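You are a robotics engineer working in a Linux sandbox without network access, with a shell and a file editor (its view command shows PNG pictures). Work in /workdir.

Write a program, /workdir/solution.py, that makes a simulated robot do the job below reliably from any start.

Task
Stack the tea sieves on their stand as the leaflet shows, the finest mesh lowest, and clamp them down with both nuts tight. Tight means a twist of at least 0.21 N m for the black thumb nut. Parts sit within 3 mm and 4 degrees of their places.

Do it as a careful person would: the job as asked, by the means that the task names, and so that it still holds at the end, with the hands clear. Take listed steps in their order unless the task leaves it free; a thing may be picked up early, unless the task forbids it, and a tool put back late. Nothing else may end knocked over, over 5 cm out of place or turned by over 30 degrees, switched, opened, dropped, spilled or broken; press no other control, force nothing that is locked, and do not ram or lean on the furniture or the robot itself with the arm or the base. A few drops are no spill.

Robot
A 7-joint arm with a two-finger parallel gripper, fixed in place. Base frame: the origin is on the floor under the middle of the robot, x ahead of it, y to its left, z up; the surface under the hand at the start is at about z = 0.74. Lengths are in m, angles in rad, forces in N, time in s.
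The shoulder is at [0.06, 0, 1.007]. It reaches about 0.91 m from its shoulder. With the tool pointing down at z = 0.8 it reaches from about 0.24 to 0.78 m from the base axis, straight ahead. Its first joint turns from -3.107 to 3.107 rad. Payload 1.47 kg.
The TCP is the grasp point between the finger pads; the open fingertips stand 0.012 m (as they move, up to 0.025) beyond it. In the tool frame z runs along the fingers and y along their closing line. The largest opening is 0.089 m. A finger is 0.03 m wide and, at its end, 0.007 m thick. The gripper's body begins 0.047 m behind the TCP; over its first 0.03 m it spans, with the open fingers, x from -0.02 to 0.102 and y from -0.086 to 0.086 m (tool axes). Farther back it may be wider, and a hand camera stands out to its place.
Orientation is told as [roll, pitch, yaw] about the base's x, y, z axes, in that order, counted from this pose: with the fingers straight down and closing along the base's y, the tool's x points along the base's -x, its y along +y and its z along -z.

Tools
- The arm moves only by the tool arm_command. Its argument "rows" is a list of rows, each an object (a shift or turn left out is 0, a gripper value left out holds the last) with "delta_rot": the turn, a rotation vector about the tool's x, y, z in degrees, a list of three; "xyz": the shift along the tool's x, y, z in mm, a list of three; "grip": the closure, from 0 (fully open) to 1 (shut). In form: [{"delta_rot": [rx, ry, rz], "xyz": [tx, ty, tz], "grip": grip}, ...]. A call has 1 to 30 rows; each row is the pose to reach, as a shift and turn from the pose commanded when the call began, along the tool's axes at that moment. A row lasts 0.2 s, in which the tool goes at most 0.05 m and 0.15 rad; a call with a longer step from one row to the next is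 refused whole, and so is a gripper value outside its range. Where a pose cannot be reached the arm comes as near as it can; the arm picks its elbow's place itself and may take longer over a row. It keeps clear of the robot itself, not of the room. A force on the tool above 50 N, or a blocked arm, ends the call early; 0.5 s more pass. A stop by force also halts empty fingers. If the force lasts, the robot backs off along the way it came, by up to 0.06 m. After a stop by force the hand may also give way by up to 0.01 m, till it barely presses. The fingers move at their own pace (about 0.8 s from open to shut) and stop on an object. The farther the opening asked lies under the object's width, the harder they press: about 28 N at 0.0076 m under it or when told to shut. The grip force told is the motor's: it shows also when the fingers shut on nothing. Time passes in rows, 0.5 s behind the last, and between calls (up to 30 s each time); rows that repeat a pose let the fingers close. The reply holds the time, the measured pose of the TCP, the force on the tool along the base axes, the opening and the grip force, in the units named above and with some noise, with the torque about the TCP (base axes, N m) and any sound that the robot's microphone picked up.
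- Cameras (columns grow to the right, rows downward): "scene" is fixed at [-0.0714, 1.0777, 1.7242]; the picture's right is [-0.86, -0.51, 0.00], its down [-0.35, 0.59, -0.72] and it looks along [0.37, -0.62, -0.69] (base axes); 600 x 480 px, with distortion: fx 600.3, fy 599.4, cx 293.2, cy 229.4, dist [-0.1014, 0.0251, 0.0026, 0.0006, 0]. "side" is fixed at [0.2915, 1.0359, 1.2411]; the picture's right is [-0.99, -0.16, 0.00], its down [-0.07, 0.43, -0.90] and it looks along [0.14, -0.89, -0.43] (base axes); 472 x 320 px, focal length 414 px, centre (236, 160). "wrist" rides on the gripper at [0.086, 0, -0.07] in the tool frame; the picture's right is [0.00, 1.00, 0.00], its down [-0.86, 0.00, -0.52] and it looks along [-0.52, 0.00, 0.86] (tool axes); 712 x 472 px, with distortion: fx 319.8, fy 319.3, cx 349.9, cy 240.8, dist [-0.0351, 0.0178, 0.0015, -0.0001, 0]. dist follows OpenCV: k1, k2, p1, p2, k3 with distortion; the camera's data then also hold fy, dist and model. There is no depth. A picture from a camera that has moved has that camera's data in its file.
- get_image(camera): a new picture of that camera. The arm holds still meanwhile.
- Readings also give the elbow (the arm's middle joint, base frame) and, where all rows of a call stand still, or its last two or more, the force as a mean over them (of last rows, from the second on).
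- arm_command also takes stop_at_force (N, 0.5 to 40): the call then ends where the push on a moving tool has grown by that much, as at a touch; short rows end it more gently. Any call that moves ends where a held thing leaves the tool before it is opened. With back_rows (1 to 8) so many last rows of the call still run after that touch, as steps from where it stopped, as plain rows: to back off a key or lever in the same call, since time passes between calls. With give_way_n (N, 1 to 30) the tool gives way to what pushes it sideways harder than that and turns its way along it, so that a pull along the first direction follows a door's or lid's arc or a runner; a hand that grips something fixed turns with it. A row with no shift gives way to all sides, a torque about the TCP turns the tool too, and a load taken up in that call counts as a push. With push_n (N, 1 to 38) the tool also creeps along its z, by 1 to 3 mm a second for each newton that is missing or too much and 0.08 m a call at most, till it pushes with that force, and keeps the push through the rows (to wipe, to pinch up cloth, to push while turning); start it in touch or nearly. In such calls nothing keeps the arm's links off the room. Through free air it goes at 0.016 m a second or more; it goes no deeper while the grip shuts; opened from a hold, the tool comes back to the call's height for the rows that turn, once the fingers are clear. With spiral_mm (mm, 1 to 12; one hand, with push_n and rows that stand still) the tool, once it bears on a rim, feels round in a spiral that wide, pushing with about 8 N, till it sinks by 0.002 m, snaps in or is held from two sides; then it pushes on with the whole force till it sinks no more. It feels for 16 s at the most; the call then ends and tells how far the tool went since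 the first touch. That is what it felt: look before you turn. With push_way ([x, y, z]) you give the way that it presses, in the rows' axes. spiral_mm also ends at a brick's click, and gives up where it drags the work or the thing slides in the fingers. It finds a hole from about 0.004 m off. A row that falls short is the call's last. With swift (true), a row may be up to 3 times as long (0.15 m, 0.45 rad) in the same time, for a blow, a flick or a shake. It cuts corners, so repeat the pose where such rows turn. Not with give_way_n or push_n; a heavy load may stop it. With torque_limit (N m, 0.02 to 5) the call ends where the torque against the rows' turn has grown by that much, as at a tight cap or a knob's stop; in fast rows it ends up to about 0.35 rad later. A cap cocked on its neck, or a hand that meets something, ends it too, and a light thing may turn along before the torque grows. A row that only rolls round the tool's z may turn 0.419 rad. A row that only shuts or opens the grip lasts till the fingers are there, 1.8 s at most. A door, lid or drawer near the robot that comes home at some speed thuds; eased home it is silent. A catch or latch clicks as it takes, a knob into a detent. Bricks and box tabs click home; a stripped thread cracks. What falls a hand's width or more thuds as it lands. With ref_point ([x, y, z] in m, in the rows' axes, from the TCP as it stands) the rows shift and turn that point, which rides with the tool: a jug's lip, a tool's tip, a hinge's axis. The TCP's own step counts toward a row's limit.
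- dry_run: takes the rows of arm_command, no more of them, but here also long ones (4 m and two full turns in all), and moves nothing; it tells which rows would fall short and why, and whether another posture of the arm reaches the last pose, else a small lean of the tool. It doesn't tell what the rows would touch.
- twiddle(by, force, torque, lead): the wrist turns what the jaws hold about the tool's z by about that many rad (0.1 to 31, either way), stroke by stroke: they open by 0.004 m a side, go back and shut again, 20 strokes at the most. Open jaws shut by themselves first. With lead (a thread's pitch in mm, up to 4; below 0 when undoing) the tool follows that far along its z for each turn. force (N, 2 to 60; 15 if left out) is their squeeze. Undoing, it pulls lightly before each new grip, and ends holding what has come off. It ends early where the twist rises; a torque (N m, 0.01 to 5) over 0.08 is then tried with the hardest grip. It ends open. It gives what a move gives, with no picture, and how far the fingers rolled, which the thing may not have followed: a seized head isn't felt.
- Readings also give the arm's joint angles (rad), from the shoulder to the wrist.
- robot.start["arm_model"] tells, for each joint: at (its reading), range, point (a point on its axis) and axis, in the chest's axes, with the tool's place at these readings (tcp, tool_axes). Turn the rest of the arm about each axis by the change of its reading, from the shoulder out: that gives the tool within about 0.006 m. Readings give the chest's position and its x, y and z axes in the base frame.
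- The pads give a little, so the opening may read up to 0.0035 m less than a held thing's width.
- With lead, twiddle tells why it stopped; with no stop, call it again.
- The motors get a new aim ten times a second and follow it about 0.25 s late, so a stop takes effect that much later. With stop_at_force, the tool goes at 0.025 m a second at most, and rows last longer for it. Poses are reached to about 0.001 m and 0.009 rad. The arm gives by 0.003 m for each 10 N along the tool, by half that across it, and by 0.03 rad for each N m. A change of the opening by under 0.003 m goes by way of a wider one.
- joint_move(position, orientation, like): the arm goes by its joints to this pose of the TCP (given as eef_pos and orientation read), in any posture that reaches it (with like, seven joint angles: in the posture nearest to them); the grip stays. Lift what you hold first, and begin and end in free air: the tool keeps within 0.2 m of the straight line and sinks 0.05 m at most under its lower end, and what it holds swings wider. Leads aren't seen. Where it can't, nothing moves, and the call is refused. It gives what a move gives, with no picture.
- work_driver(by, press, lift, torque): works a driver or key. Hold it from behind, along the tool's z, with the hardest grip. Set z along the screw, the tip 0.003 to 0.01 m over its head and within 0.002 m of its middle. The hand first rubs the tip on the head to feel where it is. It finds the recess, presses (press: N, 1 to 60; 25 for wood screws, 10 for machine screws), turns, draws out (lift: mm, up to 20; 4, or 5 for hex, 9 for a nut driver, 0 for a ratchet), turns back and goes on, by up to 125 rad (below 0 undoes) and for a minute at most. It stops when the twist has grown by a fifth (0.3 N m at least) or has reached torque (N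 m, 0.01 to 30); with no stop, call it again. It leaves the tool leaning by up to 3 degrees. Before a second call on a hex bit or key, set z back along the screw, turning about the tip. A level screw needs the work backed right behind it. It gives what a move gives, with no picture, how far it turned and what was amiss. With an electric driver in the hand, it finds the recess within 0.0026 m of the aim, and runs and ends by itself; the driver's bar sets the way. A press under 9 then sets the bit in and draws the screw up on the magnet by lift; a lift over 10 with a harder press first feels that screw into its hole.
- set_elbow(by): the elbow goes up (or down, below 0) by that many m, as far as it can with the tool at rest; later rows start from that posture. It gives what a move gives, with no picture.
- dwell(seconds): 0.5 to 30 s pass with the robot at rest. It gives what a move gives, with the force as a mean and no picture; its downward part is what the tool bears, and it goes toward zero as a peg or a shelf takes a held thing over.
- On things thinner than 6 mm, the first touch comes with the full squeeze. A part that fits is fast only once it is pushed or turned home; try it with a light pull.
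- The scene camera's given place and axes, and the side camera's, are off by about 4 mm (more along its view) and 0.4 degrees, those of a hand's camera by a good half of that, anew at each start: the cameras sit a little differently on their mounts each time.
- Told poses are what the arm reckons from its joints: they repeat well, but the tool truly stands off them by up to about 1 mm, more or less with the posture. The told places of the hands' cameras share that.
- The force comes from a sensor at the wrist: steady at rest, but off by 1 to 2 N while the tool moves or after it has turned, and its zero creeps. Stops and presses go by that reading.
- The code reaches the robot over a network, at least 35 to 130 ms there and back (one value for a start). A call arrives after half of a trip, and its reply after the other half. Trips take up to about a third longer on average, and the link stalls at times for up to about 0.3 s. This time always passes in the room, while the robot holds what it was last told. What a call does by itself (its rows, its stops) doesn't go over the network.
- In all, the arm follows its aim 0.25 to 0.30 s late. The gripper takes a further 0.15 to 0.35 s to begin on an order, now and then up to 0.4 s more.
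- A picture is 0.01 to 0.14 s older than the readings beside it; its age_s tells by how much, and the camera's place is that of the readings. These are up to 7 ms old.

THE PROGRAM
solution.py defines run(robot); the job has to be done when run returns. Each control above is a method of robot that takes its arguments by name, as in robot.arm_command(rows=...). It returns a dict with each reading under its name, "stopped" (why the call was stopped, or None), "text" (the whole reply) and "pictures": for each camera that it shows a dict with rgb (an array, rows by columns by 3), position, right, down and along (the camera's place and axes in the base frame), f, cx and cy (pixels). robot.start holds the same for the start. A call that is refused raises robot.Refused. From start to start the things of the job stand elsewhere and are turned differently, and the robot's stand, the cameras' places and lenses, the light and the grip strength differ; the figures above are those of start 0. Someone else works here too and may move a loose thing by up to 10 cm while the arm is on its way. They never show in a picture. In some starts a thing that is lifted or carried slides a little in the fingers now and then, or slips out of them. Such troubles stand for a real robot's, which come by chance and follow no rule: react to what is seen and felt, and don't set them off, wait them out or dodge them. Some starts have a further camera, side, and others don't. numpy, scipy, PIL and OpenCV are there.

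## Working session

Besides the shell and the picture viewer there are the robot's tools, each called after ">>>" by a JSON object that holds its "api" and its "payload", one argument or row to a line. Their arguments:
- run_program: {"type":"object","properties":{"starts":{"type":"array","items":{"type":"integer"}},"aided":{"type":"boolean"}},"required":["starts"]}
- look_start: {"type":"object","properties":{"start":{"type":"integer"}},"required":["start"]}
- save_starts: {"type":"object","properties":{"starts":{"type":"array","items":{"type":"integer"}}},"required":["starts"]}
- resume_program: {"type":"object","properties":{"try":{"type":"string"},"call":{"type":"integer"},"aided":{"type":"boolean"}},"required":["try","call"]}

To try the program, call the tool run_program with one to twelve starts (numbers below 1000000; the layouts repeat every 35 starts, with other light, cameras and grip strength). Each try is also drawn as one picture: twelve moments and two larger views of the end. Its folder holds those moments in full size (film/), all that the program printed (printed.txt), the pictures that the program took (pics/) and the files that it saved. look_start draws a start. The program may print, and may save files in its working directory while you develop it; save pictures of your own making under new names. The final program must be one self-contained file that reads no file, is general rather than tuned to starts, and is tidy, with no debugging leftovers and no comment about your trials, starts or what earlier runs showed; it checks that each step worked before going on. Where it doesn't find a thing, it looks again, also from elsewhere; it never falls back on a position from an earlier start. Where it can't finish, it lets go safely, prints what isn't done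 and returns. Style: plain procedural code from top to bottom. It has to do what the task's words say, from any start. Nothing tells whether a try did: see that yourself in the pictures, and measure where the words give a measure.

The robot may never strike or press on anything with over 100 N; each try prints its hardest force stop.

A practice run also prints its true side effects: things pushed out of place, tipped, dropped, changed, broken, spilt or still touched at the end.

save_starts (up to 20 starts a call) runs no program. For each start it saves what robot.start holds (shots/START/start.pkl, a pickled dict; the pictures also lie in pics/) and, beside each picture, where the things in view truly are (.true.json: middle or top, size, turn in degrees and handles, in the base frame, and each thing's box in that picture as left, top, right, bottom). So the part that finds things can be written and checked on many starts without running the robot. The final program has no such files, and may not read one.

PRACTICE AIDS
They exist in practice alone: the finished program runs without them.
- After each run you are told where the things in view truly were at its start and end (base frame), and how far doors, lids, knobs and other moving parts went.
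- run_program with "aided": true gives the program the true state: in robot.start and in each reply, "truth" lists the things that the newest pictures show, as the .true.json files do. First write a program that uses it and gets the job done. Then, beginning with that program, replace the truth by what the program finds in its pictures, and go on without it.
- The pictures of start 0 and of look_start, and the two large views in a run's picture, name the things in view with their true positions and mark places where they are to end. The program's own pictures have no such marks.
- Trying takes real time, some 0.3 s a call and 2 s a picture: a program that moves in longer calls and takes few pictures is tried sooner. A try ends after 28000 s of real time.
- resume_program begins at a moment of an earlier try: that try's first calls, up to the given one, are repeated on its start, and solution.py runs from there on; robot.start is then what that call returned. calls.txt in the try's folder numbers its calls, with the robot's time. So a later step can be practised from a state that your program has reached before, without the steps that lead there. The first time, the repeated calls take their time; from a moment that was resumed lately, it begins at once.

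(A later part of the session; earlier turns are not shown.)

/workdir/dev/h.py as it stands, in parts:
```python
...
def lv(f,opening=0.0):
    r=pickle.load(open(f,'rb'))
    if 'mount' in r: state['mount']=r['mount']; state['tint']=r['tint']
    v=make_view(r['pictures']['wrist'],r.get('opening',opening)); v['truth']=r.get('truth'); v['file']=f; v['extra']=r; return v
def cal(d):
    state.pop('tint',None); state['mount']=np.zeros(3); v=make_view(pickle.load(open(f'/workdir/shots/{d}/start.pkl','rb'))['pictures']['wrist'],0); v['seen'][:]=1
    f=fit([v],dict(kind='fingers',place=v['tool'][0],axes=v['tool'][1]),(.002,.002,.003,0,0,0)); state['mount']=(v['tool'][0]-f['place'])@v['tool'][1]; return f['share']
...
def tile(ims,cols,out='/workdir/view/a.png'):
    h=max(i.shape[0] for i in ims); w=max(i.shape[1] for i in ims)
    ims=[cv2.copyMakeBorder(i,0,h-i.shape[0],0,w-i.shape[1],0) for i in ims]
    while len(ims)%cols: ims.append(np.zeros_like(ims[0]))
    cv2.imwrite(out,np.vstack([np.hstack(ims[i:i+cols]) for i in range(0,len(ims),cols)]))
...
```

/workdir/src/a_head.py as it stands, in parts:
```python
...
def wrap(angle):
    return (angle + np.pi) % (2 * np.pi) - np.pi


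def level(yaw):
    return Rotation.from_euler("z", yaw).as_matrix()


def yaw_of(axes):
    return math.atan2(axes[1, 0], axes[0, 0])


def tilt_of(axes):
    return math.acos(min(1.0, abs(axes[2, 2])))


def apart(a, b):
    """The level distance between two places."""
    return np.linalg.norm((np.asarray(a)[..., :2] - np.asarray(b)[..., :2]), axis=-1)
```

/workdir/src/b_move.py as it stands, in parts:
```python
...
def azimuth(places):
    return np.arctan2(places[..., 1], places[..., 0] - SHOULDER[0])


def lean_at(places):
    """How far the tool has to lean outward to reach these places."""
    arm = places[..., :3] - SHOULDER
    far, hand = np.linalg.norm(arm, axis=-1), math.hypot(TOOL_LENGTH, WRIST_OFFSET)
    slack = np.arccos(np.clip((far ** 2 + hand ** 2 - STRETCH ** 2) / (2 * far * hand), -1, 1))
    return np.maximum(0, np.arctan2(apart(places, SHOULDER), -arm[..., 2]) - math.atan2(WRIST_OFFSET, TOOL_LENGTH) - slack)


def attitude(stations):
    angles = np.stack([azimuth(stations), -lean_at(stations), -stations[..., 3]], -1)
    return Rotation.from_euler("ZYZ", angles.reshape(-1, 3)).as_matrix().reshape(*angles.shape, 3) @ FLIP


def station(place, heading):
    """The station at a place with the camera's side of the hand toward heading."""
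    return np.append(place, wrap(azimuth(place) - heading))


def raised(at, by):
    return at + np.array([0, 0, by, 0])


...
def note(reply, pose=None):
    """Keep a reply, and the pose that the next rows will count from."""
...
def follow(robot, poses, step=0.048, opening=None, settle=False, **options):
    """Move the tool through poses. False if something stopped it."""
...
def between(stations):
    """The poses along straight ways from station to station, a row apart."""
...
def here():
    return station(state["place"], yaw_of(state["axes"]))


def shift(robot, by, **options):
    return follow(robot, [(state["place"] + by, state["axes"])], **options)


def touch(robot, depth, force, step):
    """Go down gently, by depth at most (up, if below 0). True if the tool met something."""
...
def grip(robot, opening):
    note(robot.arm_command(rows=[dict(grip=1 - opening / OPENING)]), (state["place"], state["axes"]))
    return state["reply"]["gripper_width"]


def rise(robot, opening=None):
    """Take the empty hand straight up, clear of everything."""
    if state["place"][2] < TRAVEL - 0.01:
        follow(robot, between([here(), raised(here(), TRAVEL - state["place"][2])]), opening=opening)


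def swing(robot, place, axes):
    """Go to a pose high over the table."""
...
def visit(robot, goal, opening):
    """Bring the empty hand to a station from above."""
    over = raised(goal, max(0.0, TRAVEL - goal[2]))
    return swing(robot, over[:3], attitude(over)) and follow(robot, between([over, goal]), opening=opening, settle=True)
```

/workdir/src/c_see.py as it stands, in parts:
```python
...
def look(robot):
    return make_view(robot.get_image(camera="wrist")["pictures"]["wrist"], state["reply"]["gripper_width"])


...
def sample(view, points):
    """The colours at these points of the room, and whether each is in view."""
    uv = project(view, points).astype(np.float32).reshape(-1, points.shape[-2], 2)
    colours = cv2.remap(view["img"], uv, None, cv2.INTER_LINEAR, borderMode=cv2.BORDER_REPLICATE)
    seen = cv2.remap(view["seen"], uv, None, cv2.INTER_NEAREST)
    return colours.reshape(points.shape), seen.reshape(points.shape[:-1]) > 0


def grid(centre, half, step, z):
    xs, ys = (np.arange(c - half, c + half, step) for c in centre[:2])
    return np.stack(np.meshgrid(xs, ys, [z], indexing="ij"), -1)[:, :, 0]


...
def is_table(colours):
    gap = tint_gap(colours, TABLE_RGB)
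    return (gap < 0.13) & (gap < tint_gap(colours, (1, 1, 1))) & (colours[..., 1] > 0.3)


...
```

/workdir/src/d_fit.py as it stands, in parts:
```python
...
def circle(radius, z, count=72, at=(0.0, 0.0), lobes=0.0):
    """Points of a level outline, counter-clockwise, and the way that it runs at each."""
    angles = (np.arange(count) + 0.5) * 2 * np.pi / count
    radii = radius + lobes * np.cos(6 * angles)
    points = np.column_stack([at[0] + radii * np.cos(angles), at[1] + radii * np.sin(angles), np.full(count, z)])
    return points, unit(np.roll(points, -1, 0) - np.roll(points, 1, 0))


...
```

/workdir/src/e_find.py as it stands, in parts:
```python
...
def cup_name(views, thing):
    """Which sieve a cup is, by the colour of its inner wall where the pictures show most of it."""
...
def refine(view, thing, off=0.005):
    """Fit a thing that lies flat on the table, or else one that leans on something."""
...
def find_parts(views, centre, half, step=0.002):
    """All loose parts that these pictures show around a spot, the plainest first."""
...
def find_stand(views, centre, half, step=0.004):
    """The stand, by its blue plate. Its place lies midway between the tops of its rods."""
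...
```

```bash
cd /workdir; cat > src/f_plan.py <<'E'

# ---------------------------------------------------------------- planning

MAP_STEP = 0.005
MAP = grid((0.3, 0.0), 0.9, MAP_STEP, TABLE)


def cells(points):
    index = np.clip(np.rint((points[..., :2] - MAP[0, 0, :2]) / MAP_STEP).astype(int), 0, len(MAP) - 1)
    return index[..., 0], index[..., 1]


def widen(image, by):
    size = 2 * round(by / MAP_STEP) + 1
    return cv2.dilate(image.astype(np.float32), cv2.getStructuringElement(cv2.MORPH_ELLIPSE, (size, size)))


def footprint(thing):
    if thing["kind"] in ("bar", "stand"):
        local = np.abs((MAP - thing["place"]) @ level(yaw_of(thing["axes"])))
        return (local[..., :2] < (BAR if thing["kind"] == "bar" else PLATE)).all(-1)
    return apart(MAP, thing["place"]) < (0.016 if thing["kind"] == "nut" else RIM)


def hull(points):
    corners = cv2.convexHull(np.int32((points[:, 1::-1] - MAP[0, 0, 1::-1]) / MAP_STEP))
    return cv2.fillConvexPoly(np.zeros(MAP.shape[:2], np.uint8), corners, 1) > 0


def map_room(views):
    """Note where the table is, and what stands on it that isn't part of the job."""
    table, floor = np.zeros((2, *MAP.shape[:2]), bool)
    for view in views:
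        colours, seen = sample(view, MAP)
        table |= seen & is_table(colours)
        floor |= seen & (colours[..., 0] > 1.15 * colours[..., 1])
    patches = ndimage.label(ndimage.binary_opening(table, iterations=2))[0]
    top = MAP[patches == 1 + np.bincount(patches.ravel())[1:].argmax()]
    known = widen(np.any([footprint(thing) for thing in [state["stand"], *state["parts"]]], 0), 0.005) > 0
    other = hull(np.vstack([top, SHOULDER + 3 * (top - SHOULDER)])) & ~table & ~floor & ~known
    state["room"] = EASEL_TOP * ndimage.binary_opening(other, iterations=4) + 0.5 * (apart(MAP, np.zeros(2)) < 0.14)
    state["off table"] = widen(~hull(top), 0.04) > 0


def heights(without):
    """How high everything stands, leaving out one thing: with a narrow margin around it, and with a wide one."""
    stand = state["stand"]
    layers = [state["room"], footprint(stand) * PLATE_TOP, (apart(MAP, stand["place"]) < RIM + 0.002) * state["stack"]]
    layers += [(apart(MAP, seat_of("nut", rod)) < 0.006) * (SEATED_TOP["nut"] if rod in state["nuts"] else ROD_TOP)
               for rod in (-1, 1)]
    layers += [footprint(thing) * (thing["place"][2] - TABLE) for thing in state["parts"] if thing is not without]
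    return [widen(np.max(layers, 0), margin) for margin in (0.01, 0.035)]


def underside(held):
    """Points on the underside of a held part, in the tool's axes."""
    depth = -HEIGHT[held["kind"]]
    if held["kind"] == "bar":
        points = np.linspace((-BAR[0], 0, depth), (BAR[0], 0, depth), 8)
    else:
        points = circle(0.01 if held["kind"] == "nut" else RIM, depth, 14)[0]
    return held["place"] + points @ held["axes"].T


def hazard(stations, points, maps):
    """What it costs to be at these stations with these points of the tool: 100 or more where it can't be."""
    spots = stations[..., None, :3] + points @ np.swapaxes(attitude(stations), -1, -2)
    at = cells(spots)
    hit, near = (spots[..., 2] - TABLE < height[at] for height in maps)
    barred = hit.any(-1) | (apart(stations, np.zeros(2)) < 0.25) | (np.abs(stations[..., 3]) > SPIN_LIMIT)
    return 100 * barred + 100 * hit.mean(-1) + 1.5 * near.any(-1) + 10 * near.mean(-1)


def seat_of(kind, rod=0):
    """Where the middle of a part's top belongs; for a nut, where it starts on its rod."""
    stand = state["stand"]
    return np.array([*(stand["place"] + rod * ROD * stand["axes"][:, 0])[:2], TABLE + SEATED_TOP[kind]])


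def catch_of(kind):
    """How far over its seat a part stops if it misses."""
    return {"bar": ROD_TOP + BAR_THICKNESS - SEATED_TOP["bar"], "nut": 0.0}.get(kind, SPIGOT)


def as_held(kind, side):
    """A part in the tool's axes. A cup is held by its wall and lies to that side of the fingers."""
    return dict(kind=kind, place=np.array([0, side * (RIM - 0.0005), HOLD[kind][0]]), axes=FLIP)


def grasp_of(thing, heading, side):
    """The station for a grasp, at the heading nearest to the given one that suits the thing."""
    period = {"bar": np.pi, "nut": np.pi / 3}.get(thing["kind"])
    if period:
        heading += (yaw_of(thing["axes"]) - heading + period / 2) % period - period / 2
    held = as_held(thing["kind"], side)["place"]
    across = held[1] * level(heading)[:, 1]
    pinch = thing["place"] + across - UP * (across @ thing["axes"][:, 2] + 0.009)
    at = station(pinch + UP * (held[2] + 0.009), heading)
    at[:3] = pinch - attitude(at)[:, 2] * (held[2] + 0.009)
    return at


def hover_of(grasp):
    return raised(grasp, 0.06) - np.append(0.02 * attitude(grasp)[:, 0], 0)


def deliveries(kind, side, rod):
    """The ways to bring a part over its seat: (heading, station beside the stand, station over the seat)."""
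    held, stand = as_held(kind, side)["place"], state["stand"]
    over = seat_of(kind, rod) + UP * (catch_of(kind) + 0.016 + held[2])
    headings = [azimuth(over) + 1.6] if kind == "nut" else yaw_of(stand["axes"]) + np.array([0, np.pi])
    ways = []
    for heading in headings:
        place = over + held[1] * level(heading)[:, 1]
        for out in [side * level(heading)[:, 1]] if side else [stand["axes"][:, 1], -stand["axes"][:, 1]]:
            beside = place + out * (STAGE - abs(held[1]))
            beside[2] = TABLE + HEIGHT[kind] + LIFT + held[2]
            ways.append((heading, station(beside, heading), station(place, heading)))
    return ways


def length_of(steps):
    return np.linalg.norm(steps * (1, 1, 1, 0.12), axis=-1)


def best_route(start, end, points, maps):
    """The cheapest low way between two stations that bends twice at most, and its cost."""
    random = np.random.default_rng(0)
    best = np.linspace(start, end, 4)
    for scatter in (0.2, 0.08, 0.03):
        routes = np.tile(best, (150, 1, 1))
        routes[:, 1:3] += (random.normal(size=(150, 2, 4)) + random.normal(size=(150, 1, 4))) * (1, 1, 0, 5) \
            * np.linspace(0, scatter, 150)[:, None, None]
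        legs = np.diff(routes, axis=1)
        stations = routes[:, :3, None] + legs[:, :, None] * np.linspace(0.1, 1, 10)[:, None]
        rate = 1 + hazard(stations, points, maps) + 1.5 * state["off table"][cells(stations)] + 5 * lean_at(stations)
        costs = (rate.mean(-1) * length_of(legs)).sum(-1)
        best = routes[costs.argmin()]
    return best, costs.min()


def make_plan(thing, rod):
    """Choose the grasp and the way to the stand that keep farthest from everything. None if there is no room."""
    kind, maps = thing["kind"], heights(thing)
    low_maps = [np.maximum(height, 0.03) for height in maps]
    on_stack = is_on_stack(thing)
    count = {"bar": 2, "nut": 6}.get(kind, 24)
    options = []
    for side in (-1, 1) if kind in CUPS else (0,):
        points = np.vstack([HAND, underside(as_held(kind, side))])
        ways = [(*way, 0.1 * hazard(way[1], points, low_maps) + 20 * (lean_at(raised(way[1], way[2][2] - way[1][2]))
                                                                     + lean_at(way[2])) + 10 * (abs(way[2][3]) > SPIN_LIMIT))
                for way in deliveries(kind, side, rod)]
        for heading in yaw_of(state["stand"]["axes"]) + np.arange(count) * 2 * np.pi / count:
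            grasp = grasp_of(thing, heading, side)
            cost = 0.1 * (hazard(grasp, HAND, maps) + hazard(hover_of(grasp), HAND, maps))
            cost += lean_at(grasp) * (3 + 10 * abs(math.cos(grasp[3]))) - 30 * (grasp[2] - thing["place"][2] - HOLD[kind][0])
            for final, beside, over, more in ways:
                far = length_of((over if on_stack else beside) - grasp)
                options.append(dict(kind=kind, rod=rod, side=side, grasp=grasp, heading=final, beside=beside, over=over,
                                    points=points, cost=cost + more * (not on_stack), far=far))
    options = sorted(options, key=lambda plan: plan["cost"] + plan["far"] * (1 + 20 * on_stack))
    if on_stack:
        return dict(options[0], route=None) if options[0]["cost"] < 10 else None
    plans = []
    for plan in options[:40]:
        if len(plans) >= 4 and min(p["cost"] for p in plans) < plan["cost"] + 1.5 * plan["far"] + 0.2:
            break
        route, cost = best_route(raised(plan["grasp"], LIFT), plan["beside"], plan["points"], low_maps)
        plans.append(dict(plan, route=route, cost=plan["cost"] + cost))
    best = min(plans, key=lambda plan: plan["cost"])
    return best if best["cost"] < 9 else None


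def is_on_stack(thing):
    return thing["kind"] != "nut" and apart(thing["place"], state["stand"]["place"]) < 0.025

E
cat > src/g_job.py <<'E'

# ---------------------------------------------------------------- looking round

def look_down(robot, place):
    """A picture from a camera at this place that looks almost straight down, with the fingers shut."""
    axes = level(azimuth(place) + np.pi / 2) @ Rotation.from_euler("y", -0.38).as_matrix() @ FLIP
    rise(robot)
    if state["reply"]["gripper_width"] > 0.003:
        grip(robot, 0.0)
    swing(robot, place - axes @ CAMERA, axes)
    return look(robot)


def on_arc(turn, radius, z):
    return np.array([SHOULDER[0] + radius * math.cos(turn), radius * math.sin(turn), z])


def calibrate(robot):
    """Find how the camera sits on its mount, from where the open fingers show in its picture."""
    for attempt in range(5):
        rise(robot)
        grip(robot, OPENING)
        view = look(robot)
        place, axes = view["tool"]
        fingers = fit([dict(view, seen=np.ones_like(view["seen"]))], dict(kind="fingers", place=place, axes=axes),
                      (0.0025, 0.002, 0.0035, 0, 0, 0))
        if fingers["share"] > 0.78:
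            state["mount"] = (place - fingers["place"]) @ axes
            return True
        at = np.append(on_arc(azimuth(place), 0.45 + 0.03 * attempt, TRAVEL), 1.2 * attempt - 2.4)
        swing(robot, at[:3], attitude(at))
    return False


def survey(robot, radius, first):
    """Look along the table both ways, to its ends, and note the stand, the parts and whatever else is there."""
    views = [look_down(robot, on_arc(first, radius, TABLE + 0.45))]
    for way in (1, -1):
        turn, view = first, views[0]
        while abs(turn + way * 0.4) < 2.0:
            colours, seen = sample(view, np.array([on_arc(turn + way * 0.3, r, TABLE) for r in np.linspace(0.35, 0.8, 20)]))
            if np.sum(is_table(colours) & seen) < 2:
                break
            turn += way * 0.4
            view = look_down(robot, on_arc(turn, radius, TABLE + 0.45))
            views.append(view)
    stand = find_stand(views, SHOULDER + (0.1, 0, 0), 0.8)
    if stand:
        take_stand(stand)
    if "stand" in state:
        remember(find_parts(views, state["stand"]["place"], 0.6))
        map_room(views)
    return stand is not None


def take_stand(stand):
    """Note the stand's pose, keeping its two rods' names."""
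    yaw = yaw_of(stand["axes"])
    if "stand" in state and stand["axes"][:, 0] @ state["stand"]["axes"][:, 0] < 0:
        yaw += np.pi
    state["stand"] = dict(stand, axes=level(yaw), place=np.array([*stand["place"][:2], TABLE + ROD_TOP]))


def gauge_stand(robot):
    """Measure the stand closely, from two sides just over its rods."""
    for attempt in range(3):
        stand, views = state["stand"], []
        heading = min(yaw_of(stand["axes"]) + np.array([0, np.pi]), key=lambda h: abs(station(stand["place"], h)[3] + 0.5))
        for turn in (-0.7, 0.7):
            at = station(stand["place"] + UP * 0.052 - 0.03 * level(heading + turn)[:, 0], heading + turn)
            if views:
                follow(robot, between([here(), at]), settle=True)
            else:
                visit(robot, at, 0.0)
            views.append(look(robot))
        stand = fit(views, fit(views, stand, (0.004, 0.004, 0, 0, 0, 0.03)), (0.001, 0.001, 0.001, 0.004, 0.004, 0.005))
        if stand["share"] > 0.55:
            take_stand(stand)
            return True
        stand = find_stand(views, stand["place"], 0.25)
        if stand:
            take_stand(stand)
        else:
            survey(robot, 0.55, azimuth(state["stand"]["place"]))
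    return False


def remember(things):
    state["parts"] = things + [old for old in state["parts"] if all(apart(old["place"], t["place"]) > 0.03 for t in things)]


def forget(thing):
    state["parts"] = [old for old in state["parts"] if old is not thing]
    state["last seen"] = thing["place"]


def recall(kind):
    return next((thing for thing in state["parts"] if thing["kind"] == kind), None)


def on_stack(view, kind):
    """The part, if the picture shows it lying on top of the stack."""
    thing = dict(kind=kind, place=seat_of(kind), axes=state["stand"]["axes"])
    for spread in (1, 2.5):
        found = fit([view], thing, np.array([0.002, 0.002, 0.003, 0.04 * (kind != "bar"), 0.04, 0.02 * (kind == "bar")]) * spread)
        if found["share"] > 0.6 and found["place"][2] > thing["place"][2] - 0.008:
            if kind not in CUPS or cup_name([view], found) == kind:
                return found
    return None


def is_seated(thing):
    seat = seat_of(thing["kind"])
    return apart(thing["place"], seat) < 0.003 and abs(thing["place"][2] - seat[2]) < 0.0027 and tilt_of(thing["axes"]) < 0.04


def search(robot, kind):
    """Look for a part: where it was last seen, among the cups that may be misnamed, and then all over the table."""
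    names = [thing["kind"] for thing in state["parts"]] + state["done"]
    spots = [state.pop("last seen")] if "last seen" in state else []
    spots += [t["place"] for t in state["parts"] if kind in CUPS and t["kind"] in CUPS and names.count(t["kind"]) > 1]
    for spot in spots:
        radius = np.clip(apart(spot, SHOULDER), 0.36, 0.6)
        view = look_down(robot, on_arc(azimuth(spot) + 0.05 / radius, radius, TABLE + 0.42))
        remember(find_parts([view], spot, 0.35))
        if recall(kind):
            return recall(kind)
    for radius, turn in ((0.55, 0.2), (0.42, 0.0)):
        survey(robot, radius, azimuth(state["stand"]["place"]) + turn)
        if recall(kind):
            return recall(kind)
    return None


def recognise(view, thing):
    """A part as a close picture shows it now, or None."""
    if is_on_stack(thing):
        return on_stack(view, thing["kind"])
    found = refine(view, thing)
    if found["share"] > 0.7 and (thing["kind"] not in CUPS or cup_name([view], found) == thing["kind"]):
        return found
    near = find_parts([view], thing["place"], 0.18)
    remember([other for other in near if other["kind"] != thing["kind"]])
    return min((t for t in near if t["kind"] == thing["kind"]), key=lambda t: apart(t["place"], thing["place"]), default=None)


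# ---------------------------------------------------------------- picking, carrying and placing

def holding(kind):
    return abs(state["reply"]["gripper_width"] - HOLD[kind][2]) < (0.0025 if kind in CUPS else 0.005)


def pick_up(robot, kind, rod):
    """Find a part and take hold of it. Gives the plan for it, or None."""
    opening = HOLD[kind][1]
    for attempt in range(6):
        thing = recall(kind) or search(robot, kind)
        plan = thing and make_plan(thing, rod)
        if not plan:
            return None
        arrived = visit(robot, hover_of(plan["grasp"]), opening)
        found = recognise(look(robot), thing)
        forget(thing)
        if not found:
            continue
        remember([found])
        grasp = grasp_of(found, azimuth(plan["grasp"]) - plan["grasp"][3], plan["side"])
        if not arrived or length_of(grasp - plan["grasp"]) > (0.07 if kind == "nut" else 0.025):
            continue
        axes = attitude(grasp)
        if follow(robot, [(grasp[:3] - 0.026 * axes[:, 2], axes)]):
            follow(robot, [(grasp[:3], axes)], step=0.004, stop_at_force=6)
        if np.linalg.norm(state["place"] - grasp[:3]) < 0.004:
            grip(robot, 0.0)
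            if holding(kind):
                forget(found)
                return dict(plan, grasp=grasp, held=as_held(kind, plan["side"]))
            grip(robot, opening)
    return None


def in_hand(view, held):
    """The held part's pose in the tool's axes, as the picture shows it."""
    if held["kind"] == "nut":
        return held
    place, axes = view["tool"]
    spread = {"lid": (0.002, 0.0005, 0.004, 0.02, 0.06, 0), "bar": (0.002, 0.0005, 0.004, 0.005, 0.05, 0.01)}
    thing = fit([view], dict(held, place=place + axes @ held["place"], axes=axes @ held["axes"]),
                spread.get(held["kind"], (0.002, 0.001, 0.004, 0.05, 0.05, 0)))
    if thing["share"] < 0.5:
        return held
    return dict(thing, place=(thing["place"] - place) @ axes, axes=axes.T @ thing["axes"])


def has_slid(held):
    """True if a part hangs too askew or too low in the fingers to be carried on."""
    pinch = held["place"][2] - held["place"][1] * held["axes"][2, 1] * -1
    return tilt_of(held["axes"]) > 0.12 or pinch > HOLD[held["kind"]][0] + 0.008


def put_down(robot, plan):
    """Go back to the nearest free spot on the way, and set the held part on the table there."""
    held, maps = plan["held"], heights(None)
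    way = between([here(), *[at for at in plan["route"][::-1]][1:]])
    for count, (place, axes) in enumerate([(state["place"], state["axes"])] + way):
        spots = place + np.vstack([underside(held), HAND[:4]]) @ axes.T
        if maps[0][cells(spots)].max() == 0 and not state["off table"][cells(spots.mean(0))]:
            break
    follow(robot, way[:count])
    lowest = (state["place"] + underside(held) @ state["axes"].T)[:, 2].min()
    touch(robot, lowest - TABLE + 0.003, 5, 0.003)


def carry(robot, plan):
    """Carry a part low over the table, raise it beside the stand and bring it over its seat."""
    kind = plan["kind"]
    if plan["route"] is None:
        return shift(robot, UP * 0.012, settle=True) and holding(kind)
    moved = follow(robot, between([plan["grasp"], raised(plan["grasp"], LIFT), *plan["route"][1:]]), settle=True)
    if not holding(kind):
        return False
    plan["held"] = in_hand(look(robot), plan["held"])
    if not moved or has_slid(plan["held"]):
        put_down(robot, plan)
        return False
    sag = max(0.0, HOLD[kind][0] + HEIGHT[kind] - underside(plan["held"])[:, 2].max(), key=abs)
    over = raised(plan["over"], abs(sag))
    beside = plan["beside"]
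    return follow(robot, between([beside, raised(beside, over[2] - beside[2]), over]), settle=True) and holding(kind)


NUDGES = [np.zeros(3)] * 2 + [0.0017 * level(k * 2.4)[:, 0] for k in range(5)]


def lower_in(robot, plan):
    """Lower a held part onto its seat. If it catches, lift it a little and aim again."""
    kind, catch = plan["kind"], catch_of(plan["kind"])
    for nudge in NUDGES:
        plan["held"] = held = in_hand(look(robot), plan["held"])
        axes = level(plan["heading"]) @ held["axes"].T
        seat = seat_of(kind) + nudge - axes @ held["place"]
        if follow(robot, [(seat + UP * (catch + 0.01), axes), (seat + UP * (catch + 0.003), axes)]):
            touch(robot, catch + 0.0045, 5, 0.0015)
        if not holding(kind) or state["place"][2] - seat[2] < 0.6 * catch:
            return
        shift(robot, UP * 0.01, settle=True)
        if not holding(kind):
            return
    touch(robot, 0.012, 4, 0.0015)


def let_go(robot, kind):
    """Open the fingers and draw them out."""
    grip(robot, 0.018 if kind in CUPS else HOLD[kind][1])
    shift(robot, UP * 0.05, settle=True)


def check_seat(robot, kind):
    """True if the part sits on the stack as it should. If it lies there askew, it is remembered."""
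    view = look(robot)
    thing = on_stack(view, kind)
    if thing and not is_seated(thing):
        remember([thing])
    return thing is not None and is_seated(thing)


def stack(robot, kind):
    """Put one part in its place on the stand."""
    for attempt in range(8):
        plan = pick_up(robot, kind, 0)
        if not plan:
            return False
        if carry(robot, plan):
            lower_in(robot, plan)
        state["last seen"] = state["place"] + state["axes"] @ plan["held"]["place"]
        let_go(robot, kind)
        if apart(state["last seen"], state["stand"]["place"]) < 0.1 and check_seat(robot, kind):
            state["stack"] = SEATED_TOP[kind]
            del state["last seen"]
            return True
        print(f"The {kind} isn't in its place yet; trying again.")
    return False


# ---------------------------------------------------------------- the nuts

def twist(robot, angle, step=0.41, **options):
    """Roll the tool about its own axis; above 0 tightens. False if something stopped it."""
    count = math.ceil(abs(angle) / step)
    rows = [dict(delta_rot=[0, 0, math.degrees(angle * k / count)]) for k in range(1, count + 1)]
    return note(robot.arm_command(rows=rows, **options), (state["place"], state["axes"] @ level(angle)))


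def start_nut(robot, plan):
    """Set the held nut on its rod and turn it on till it holds against a light pull."""
    axes = level(plan["heading"]) @ FLIP
    for nudge in NUDGES[1:]:
        seat = seat_of("nut", plan["rod"]) + nudge + UP * HOLD["nut"][0]
        follow(robot, [(seat + UP * 0.011, axes)])
        if touch(robot, 0.016, 4, 0.0012) and holding("nut"):
            twist(robot, 4 * np.pi / 3, push_n=5)
            state["place"] = np.array([*state["place"][:2], state["reply"]["eef_pos"][2]])
            if touch(robot, -0.005, 4, 0.001) and holding("nut"):
                return True
        if not holding("nut"):
            return False
        shift(robot, UP * (seat[2] + 0.011 - state["place"][2]))
        twist(robot, -wrap(yaw_of(axes) - yaw_of(state["axes"]) - 2) - 2 + 1e-6)
    return False


def run_down(robot, rod):
    """Turn a started nut down its rod till it meets the bar."""
    top = seat_of("nut", rod)[2] - 0.002
    for stroke in range(10):
        grip(robot, HOLD["nut"][1])
        back = (here()[3] + SPIN_LIMIT + 0.2) // (np.pi / 3) * np.pi / 3
        twist(robot, -back)
        follow(robot, [(np.array([*seat_of("nut", rod)[:2], top + HOLD["nut"][0]]), level(yaw_of(state["axes"])) @ FLIP)])
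        grip(robot, 0.0)
        angle = (SPIN_LIMIT + 0.2 - here()[3]) // (np.pi / 3) * np.pi / 3
        if not twist(robot, angle, torque_limit=0.1):
            return True
        top -= LEAD * angle / (2 * np.pi)
    return False


def screw_on(robot, rod):
    for attempt in range(6):
        plan = pick_up(robot, "nut", rod)
        if not plan:
            return False
        if carry(robot, plan) and start_nut(robot, plan):
            state["nuts"][rod] = None
            done = run_down(robot, rod)
            let_go(robot, "nut")
            return done
        state["last seen"] = state["place"]
        let_go(robot, "nut")
    return False


def run(robot):
    state.clear()
    state.update(mount=np.zeros(3), parts=[], done=[], nuts={}, stack=RING_TOP)
    note(robot.start)
    if not calibrate(robot) or not survey(robot, 0.55, azimuth(state["place"])):
        return
    for kind in CUPS + ["lid", "bar"]:
        if kind in ("pan", "bar"):
            gauge_stand(robot)
        if not stack(robot, kind):
            print("Not done:", kind)
            return
        state["done"].append(kind)
    for rod in (-1, 1):
        gauge_stand(robot)
        if not screw_on(robot, rod):
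            print("Not done: nut")
            return
    rise(robot)
E
cat > dev/t16.py <<'E'
from h import *
import h
ims=[]
for d in [1,7,12,22,9,16]:
    state.clear(); state.update(mount=np.zeros(3), parts=[], done=[], nuts={}, stack=RING_TOP); cal(d)
    V=[lv(f'runs/014_start{d}/s{k}.pkl') for k in range(5)]
    take_stand(find_stand(V,(0.2,0),0.8)); remember(find_parts(V,state['stand']['place'],0.6)); map_room(V)
    im=cv2.cvtColor((255-np.clip(np.sqrt(heights(None)[0])*350,0,200)-30*state['off table']).astype(np.uint8),cv2.COLOR_GRAY2BGR); im=cv2.resize(im,None,fx=3,fy=3,interpolation=0)
    px=lambda p:tuple(int(a) for a in ((np.array(p[:2])-MAP[0,0,:2])/MAP_STEP*3)[::-1])
    o=[]
    for kind,rod in [(k,0) for k in CUPS+['lid','bar']]+[('nut',-1),('nut',1)]:
        t=recall(kind); t0=time.time(); p=make_plan(t,rod)
        if p is None: o.append(kind+' NONE'); continue
        o.append('%s %.2f l%.0f s%.1f>%.1f %.1fs'%(kind,p['cost'],np.degrees(lean_at(p['grasp'])),p['grasp'][3],p['over'][3],time.time()-t0))
        col=tuple(int(c) for c in np.random.randint(0,200,3)); R=[*p['route'],p['over']]
        for a,b in zip(R,R[1:]): cv2.line(im,px(a),px(b),col,2)
        for a in (R[0],R[-2]): cv2.arrowedLine(im,px(a),px(a[:3]+attitude(a)[:,0]*.1),col,1)
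        forget(t); state['stack']=SEATED_TOP[kind] if kind!='nut' else state['stack']
    print(d,' | '.join(o)); c=px(state['stand']['place']); ims.append(cv2.getRectSubPix(im,(560,480),c)[::-1,::-1].copy())
tile(ims,3)
E
python dev/t16.py
```

```text
1 pan 0.32 l0 s1.5>1.3 0.2s | black 0.46 l0 s0.6>1.3 0.3s | yellow 0.52 l0 s0.3>1.3 0.3s | green 0.74 l0 s-2.0>-1.8 0.3s | blue 0.62 l0 s-1.7>-1.8 0.2s | red 0.69 l0 s-2.0>-1.8 0.2s | lid 0.43 l0 s-1.8>-1.8 0.2s | bar 0.29 l0 s1.2>1.3 0.2s | nut 0.08 l0 s-1.7>-1.6 0.2s | nut 0.30 l0 s-2.0>-1.6 0.2s
7 pan 0.17 l0 s0.4>0.1 0.4s | black 0.47 l0 s1.2>0.3 0.4s | yellow 0.44 l0 s-0.6>0.1 0.3s | green 0.46 l0 s0.2>0.3 0.3s | blue 0.44 l0 s0.4>0.1 0.3s | red 0.31 l0 s0.3>0.3 0.3s | lid 0.25 l0 s0.5>0.2 0.3s | bar 0.29 l0 s1.3>0.2 0.2s | nut 0.45 l0 s-1.6>-1.6 0.2s | nut 0.68 l0 s-1.4>-1.6 0.2s
12 pan 0.13 l0 s0.8>-0.1 0.3s | black 0.48 l0 s1.0>0.1 0.3s | yellow 0.51 l0 s-0.8>-0.1 0.3s | green 0.48 l0 s-0.2>0.1 0.3s | blue 0.37 l0 s-0.9>-0.1 0.3s | red 0.32 l0 s0.3>0.1 0.3s | lid 0.23 l0 s0.4>-0.0 0.2s | bar 0.32 l0 s-1.3>-0.0 0.2s | nut 0.10 l0 s-2.1>-1.6 0.2s | nut 1.53 l0 s-1.6>-1.6 0.2s
22 pan 0.38 l0 s2.0>1.8 0.3s | black 0.43 l0 s1.3>1.8 0.2s | yellow 0.55 l0 s2.5>1.8 0.2s | green 1.16 l6 s-1.5>-1.4 0.3s | blue 0.79 l0 s1.3>1.8 0.3s | red 0.63 l0 s-1.6>-1.4 0.3s | lid 0.35 l0 s-1.4>-1.4 0.2s | bar 0.25 l0 s-1.5>-1.4 0.2s | nut 0.35 l0 s-1.3>-1.6 0.2s | nut 0.54 l0 s-1.3>-1.6 0.2s
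9 pan 1.17 l13 s1.6>1.5 0.3s | black 0.47 l0 s1.1>1.5 0.3s | yellow 0.43 l0 s-1.4>-1.6 0.3s | green 0.69 l0 s1.3>1.5 0.2s | blue 0.61 l0 s1.7>1.5 0.2s | red 0.57 l0 s-1.6>-1.6 0.2s | lid 0.36 l0 s-1.7>-1.6 0.2s | bar 0.61 l0 s1.2>1.5 0.2s | nut 0.25 l0 s-1.7>-1.6 0.2s | nut 0.47 l0 s-1.9>-1.6 0.2s
16 pan 0.27 l0 s0.1>-0.2 0.3s | black 0.35 l0 s0.6>0.1 0.3s | yellow 0.43 l0 s-1.2>-0.2 0.2s | green 0.53 l0 s-0.5>0.1 0.2s | blue 0.20 l0 s-0.9>-0.2 0.2s | red 0.38 l0 s0.1>0.1 0.2s | lid 0.17 l0 s0.3>-0.1 0.2s | bar 0.83 l0 s-1.4>-0.1 0.2s | nut 0.34 l0 s-1.8>-1.6 0.2s | nut 0.22 l0 s-2.0>-1.6 0.2s
```

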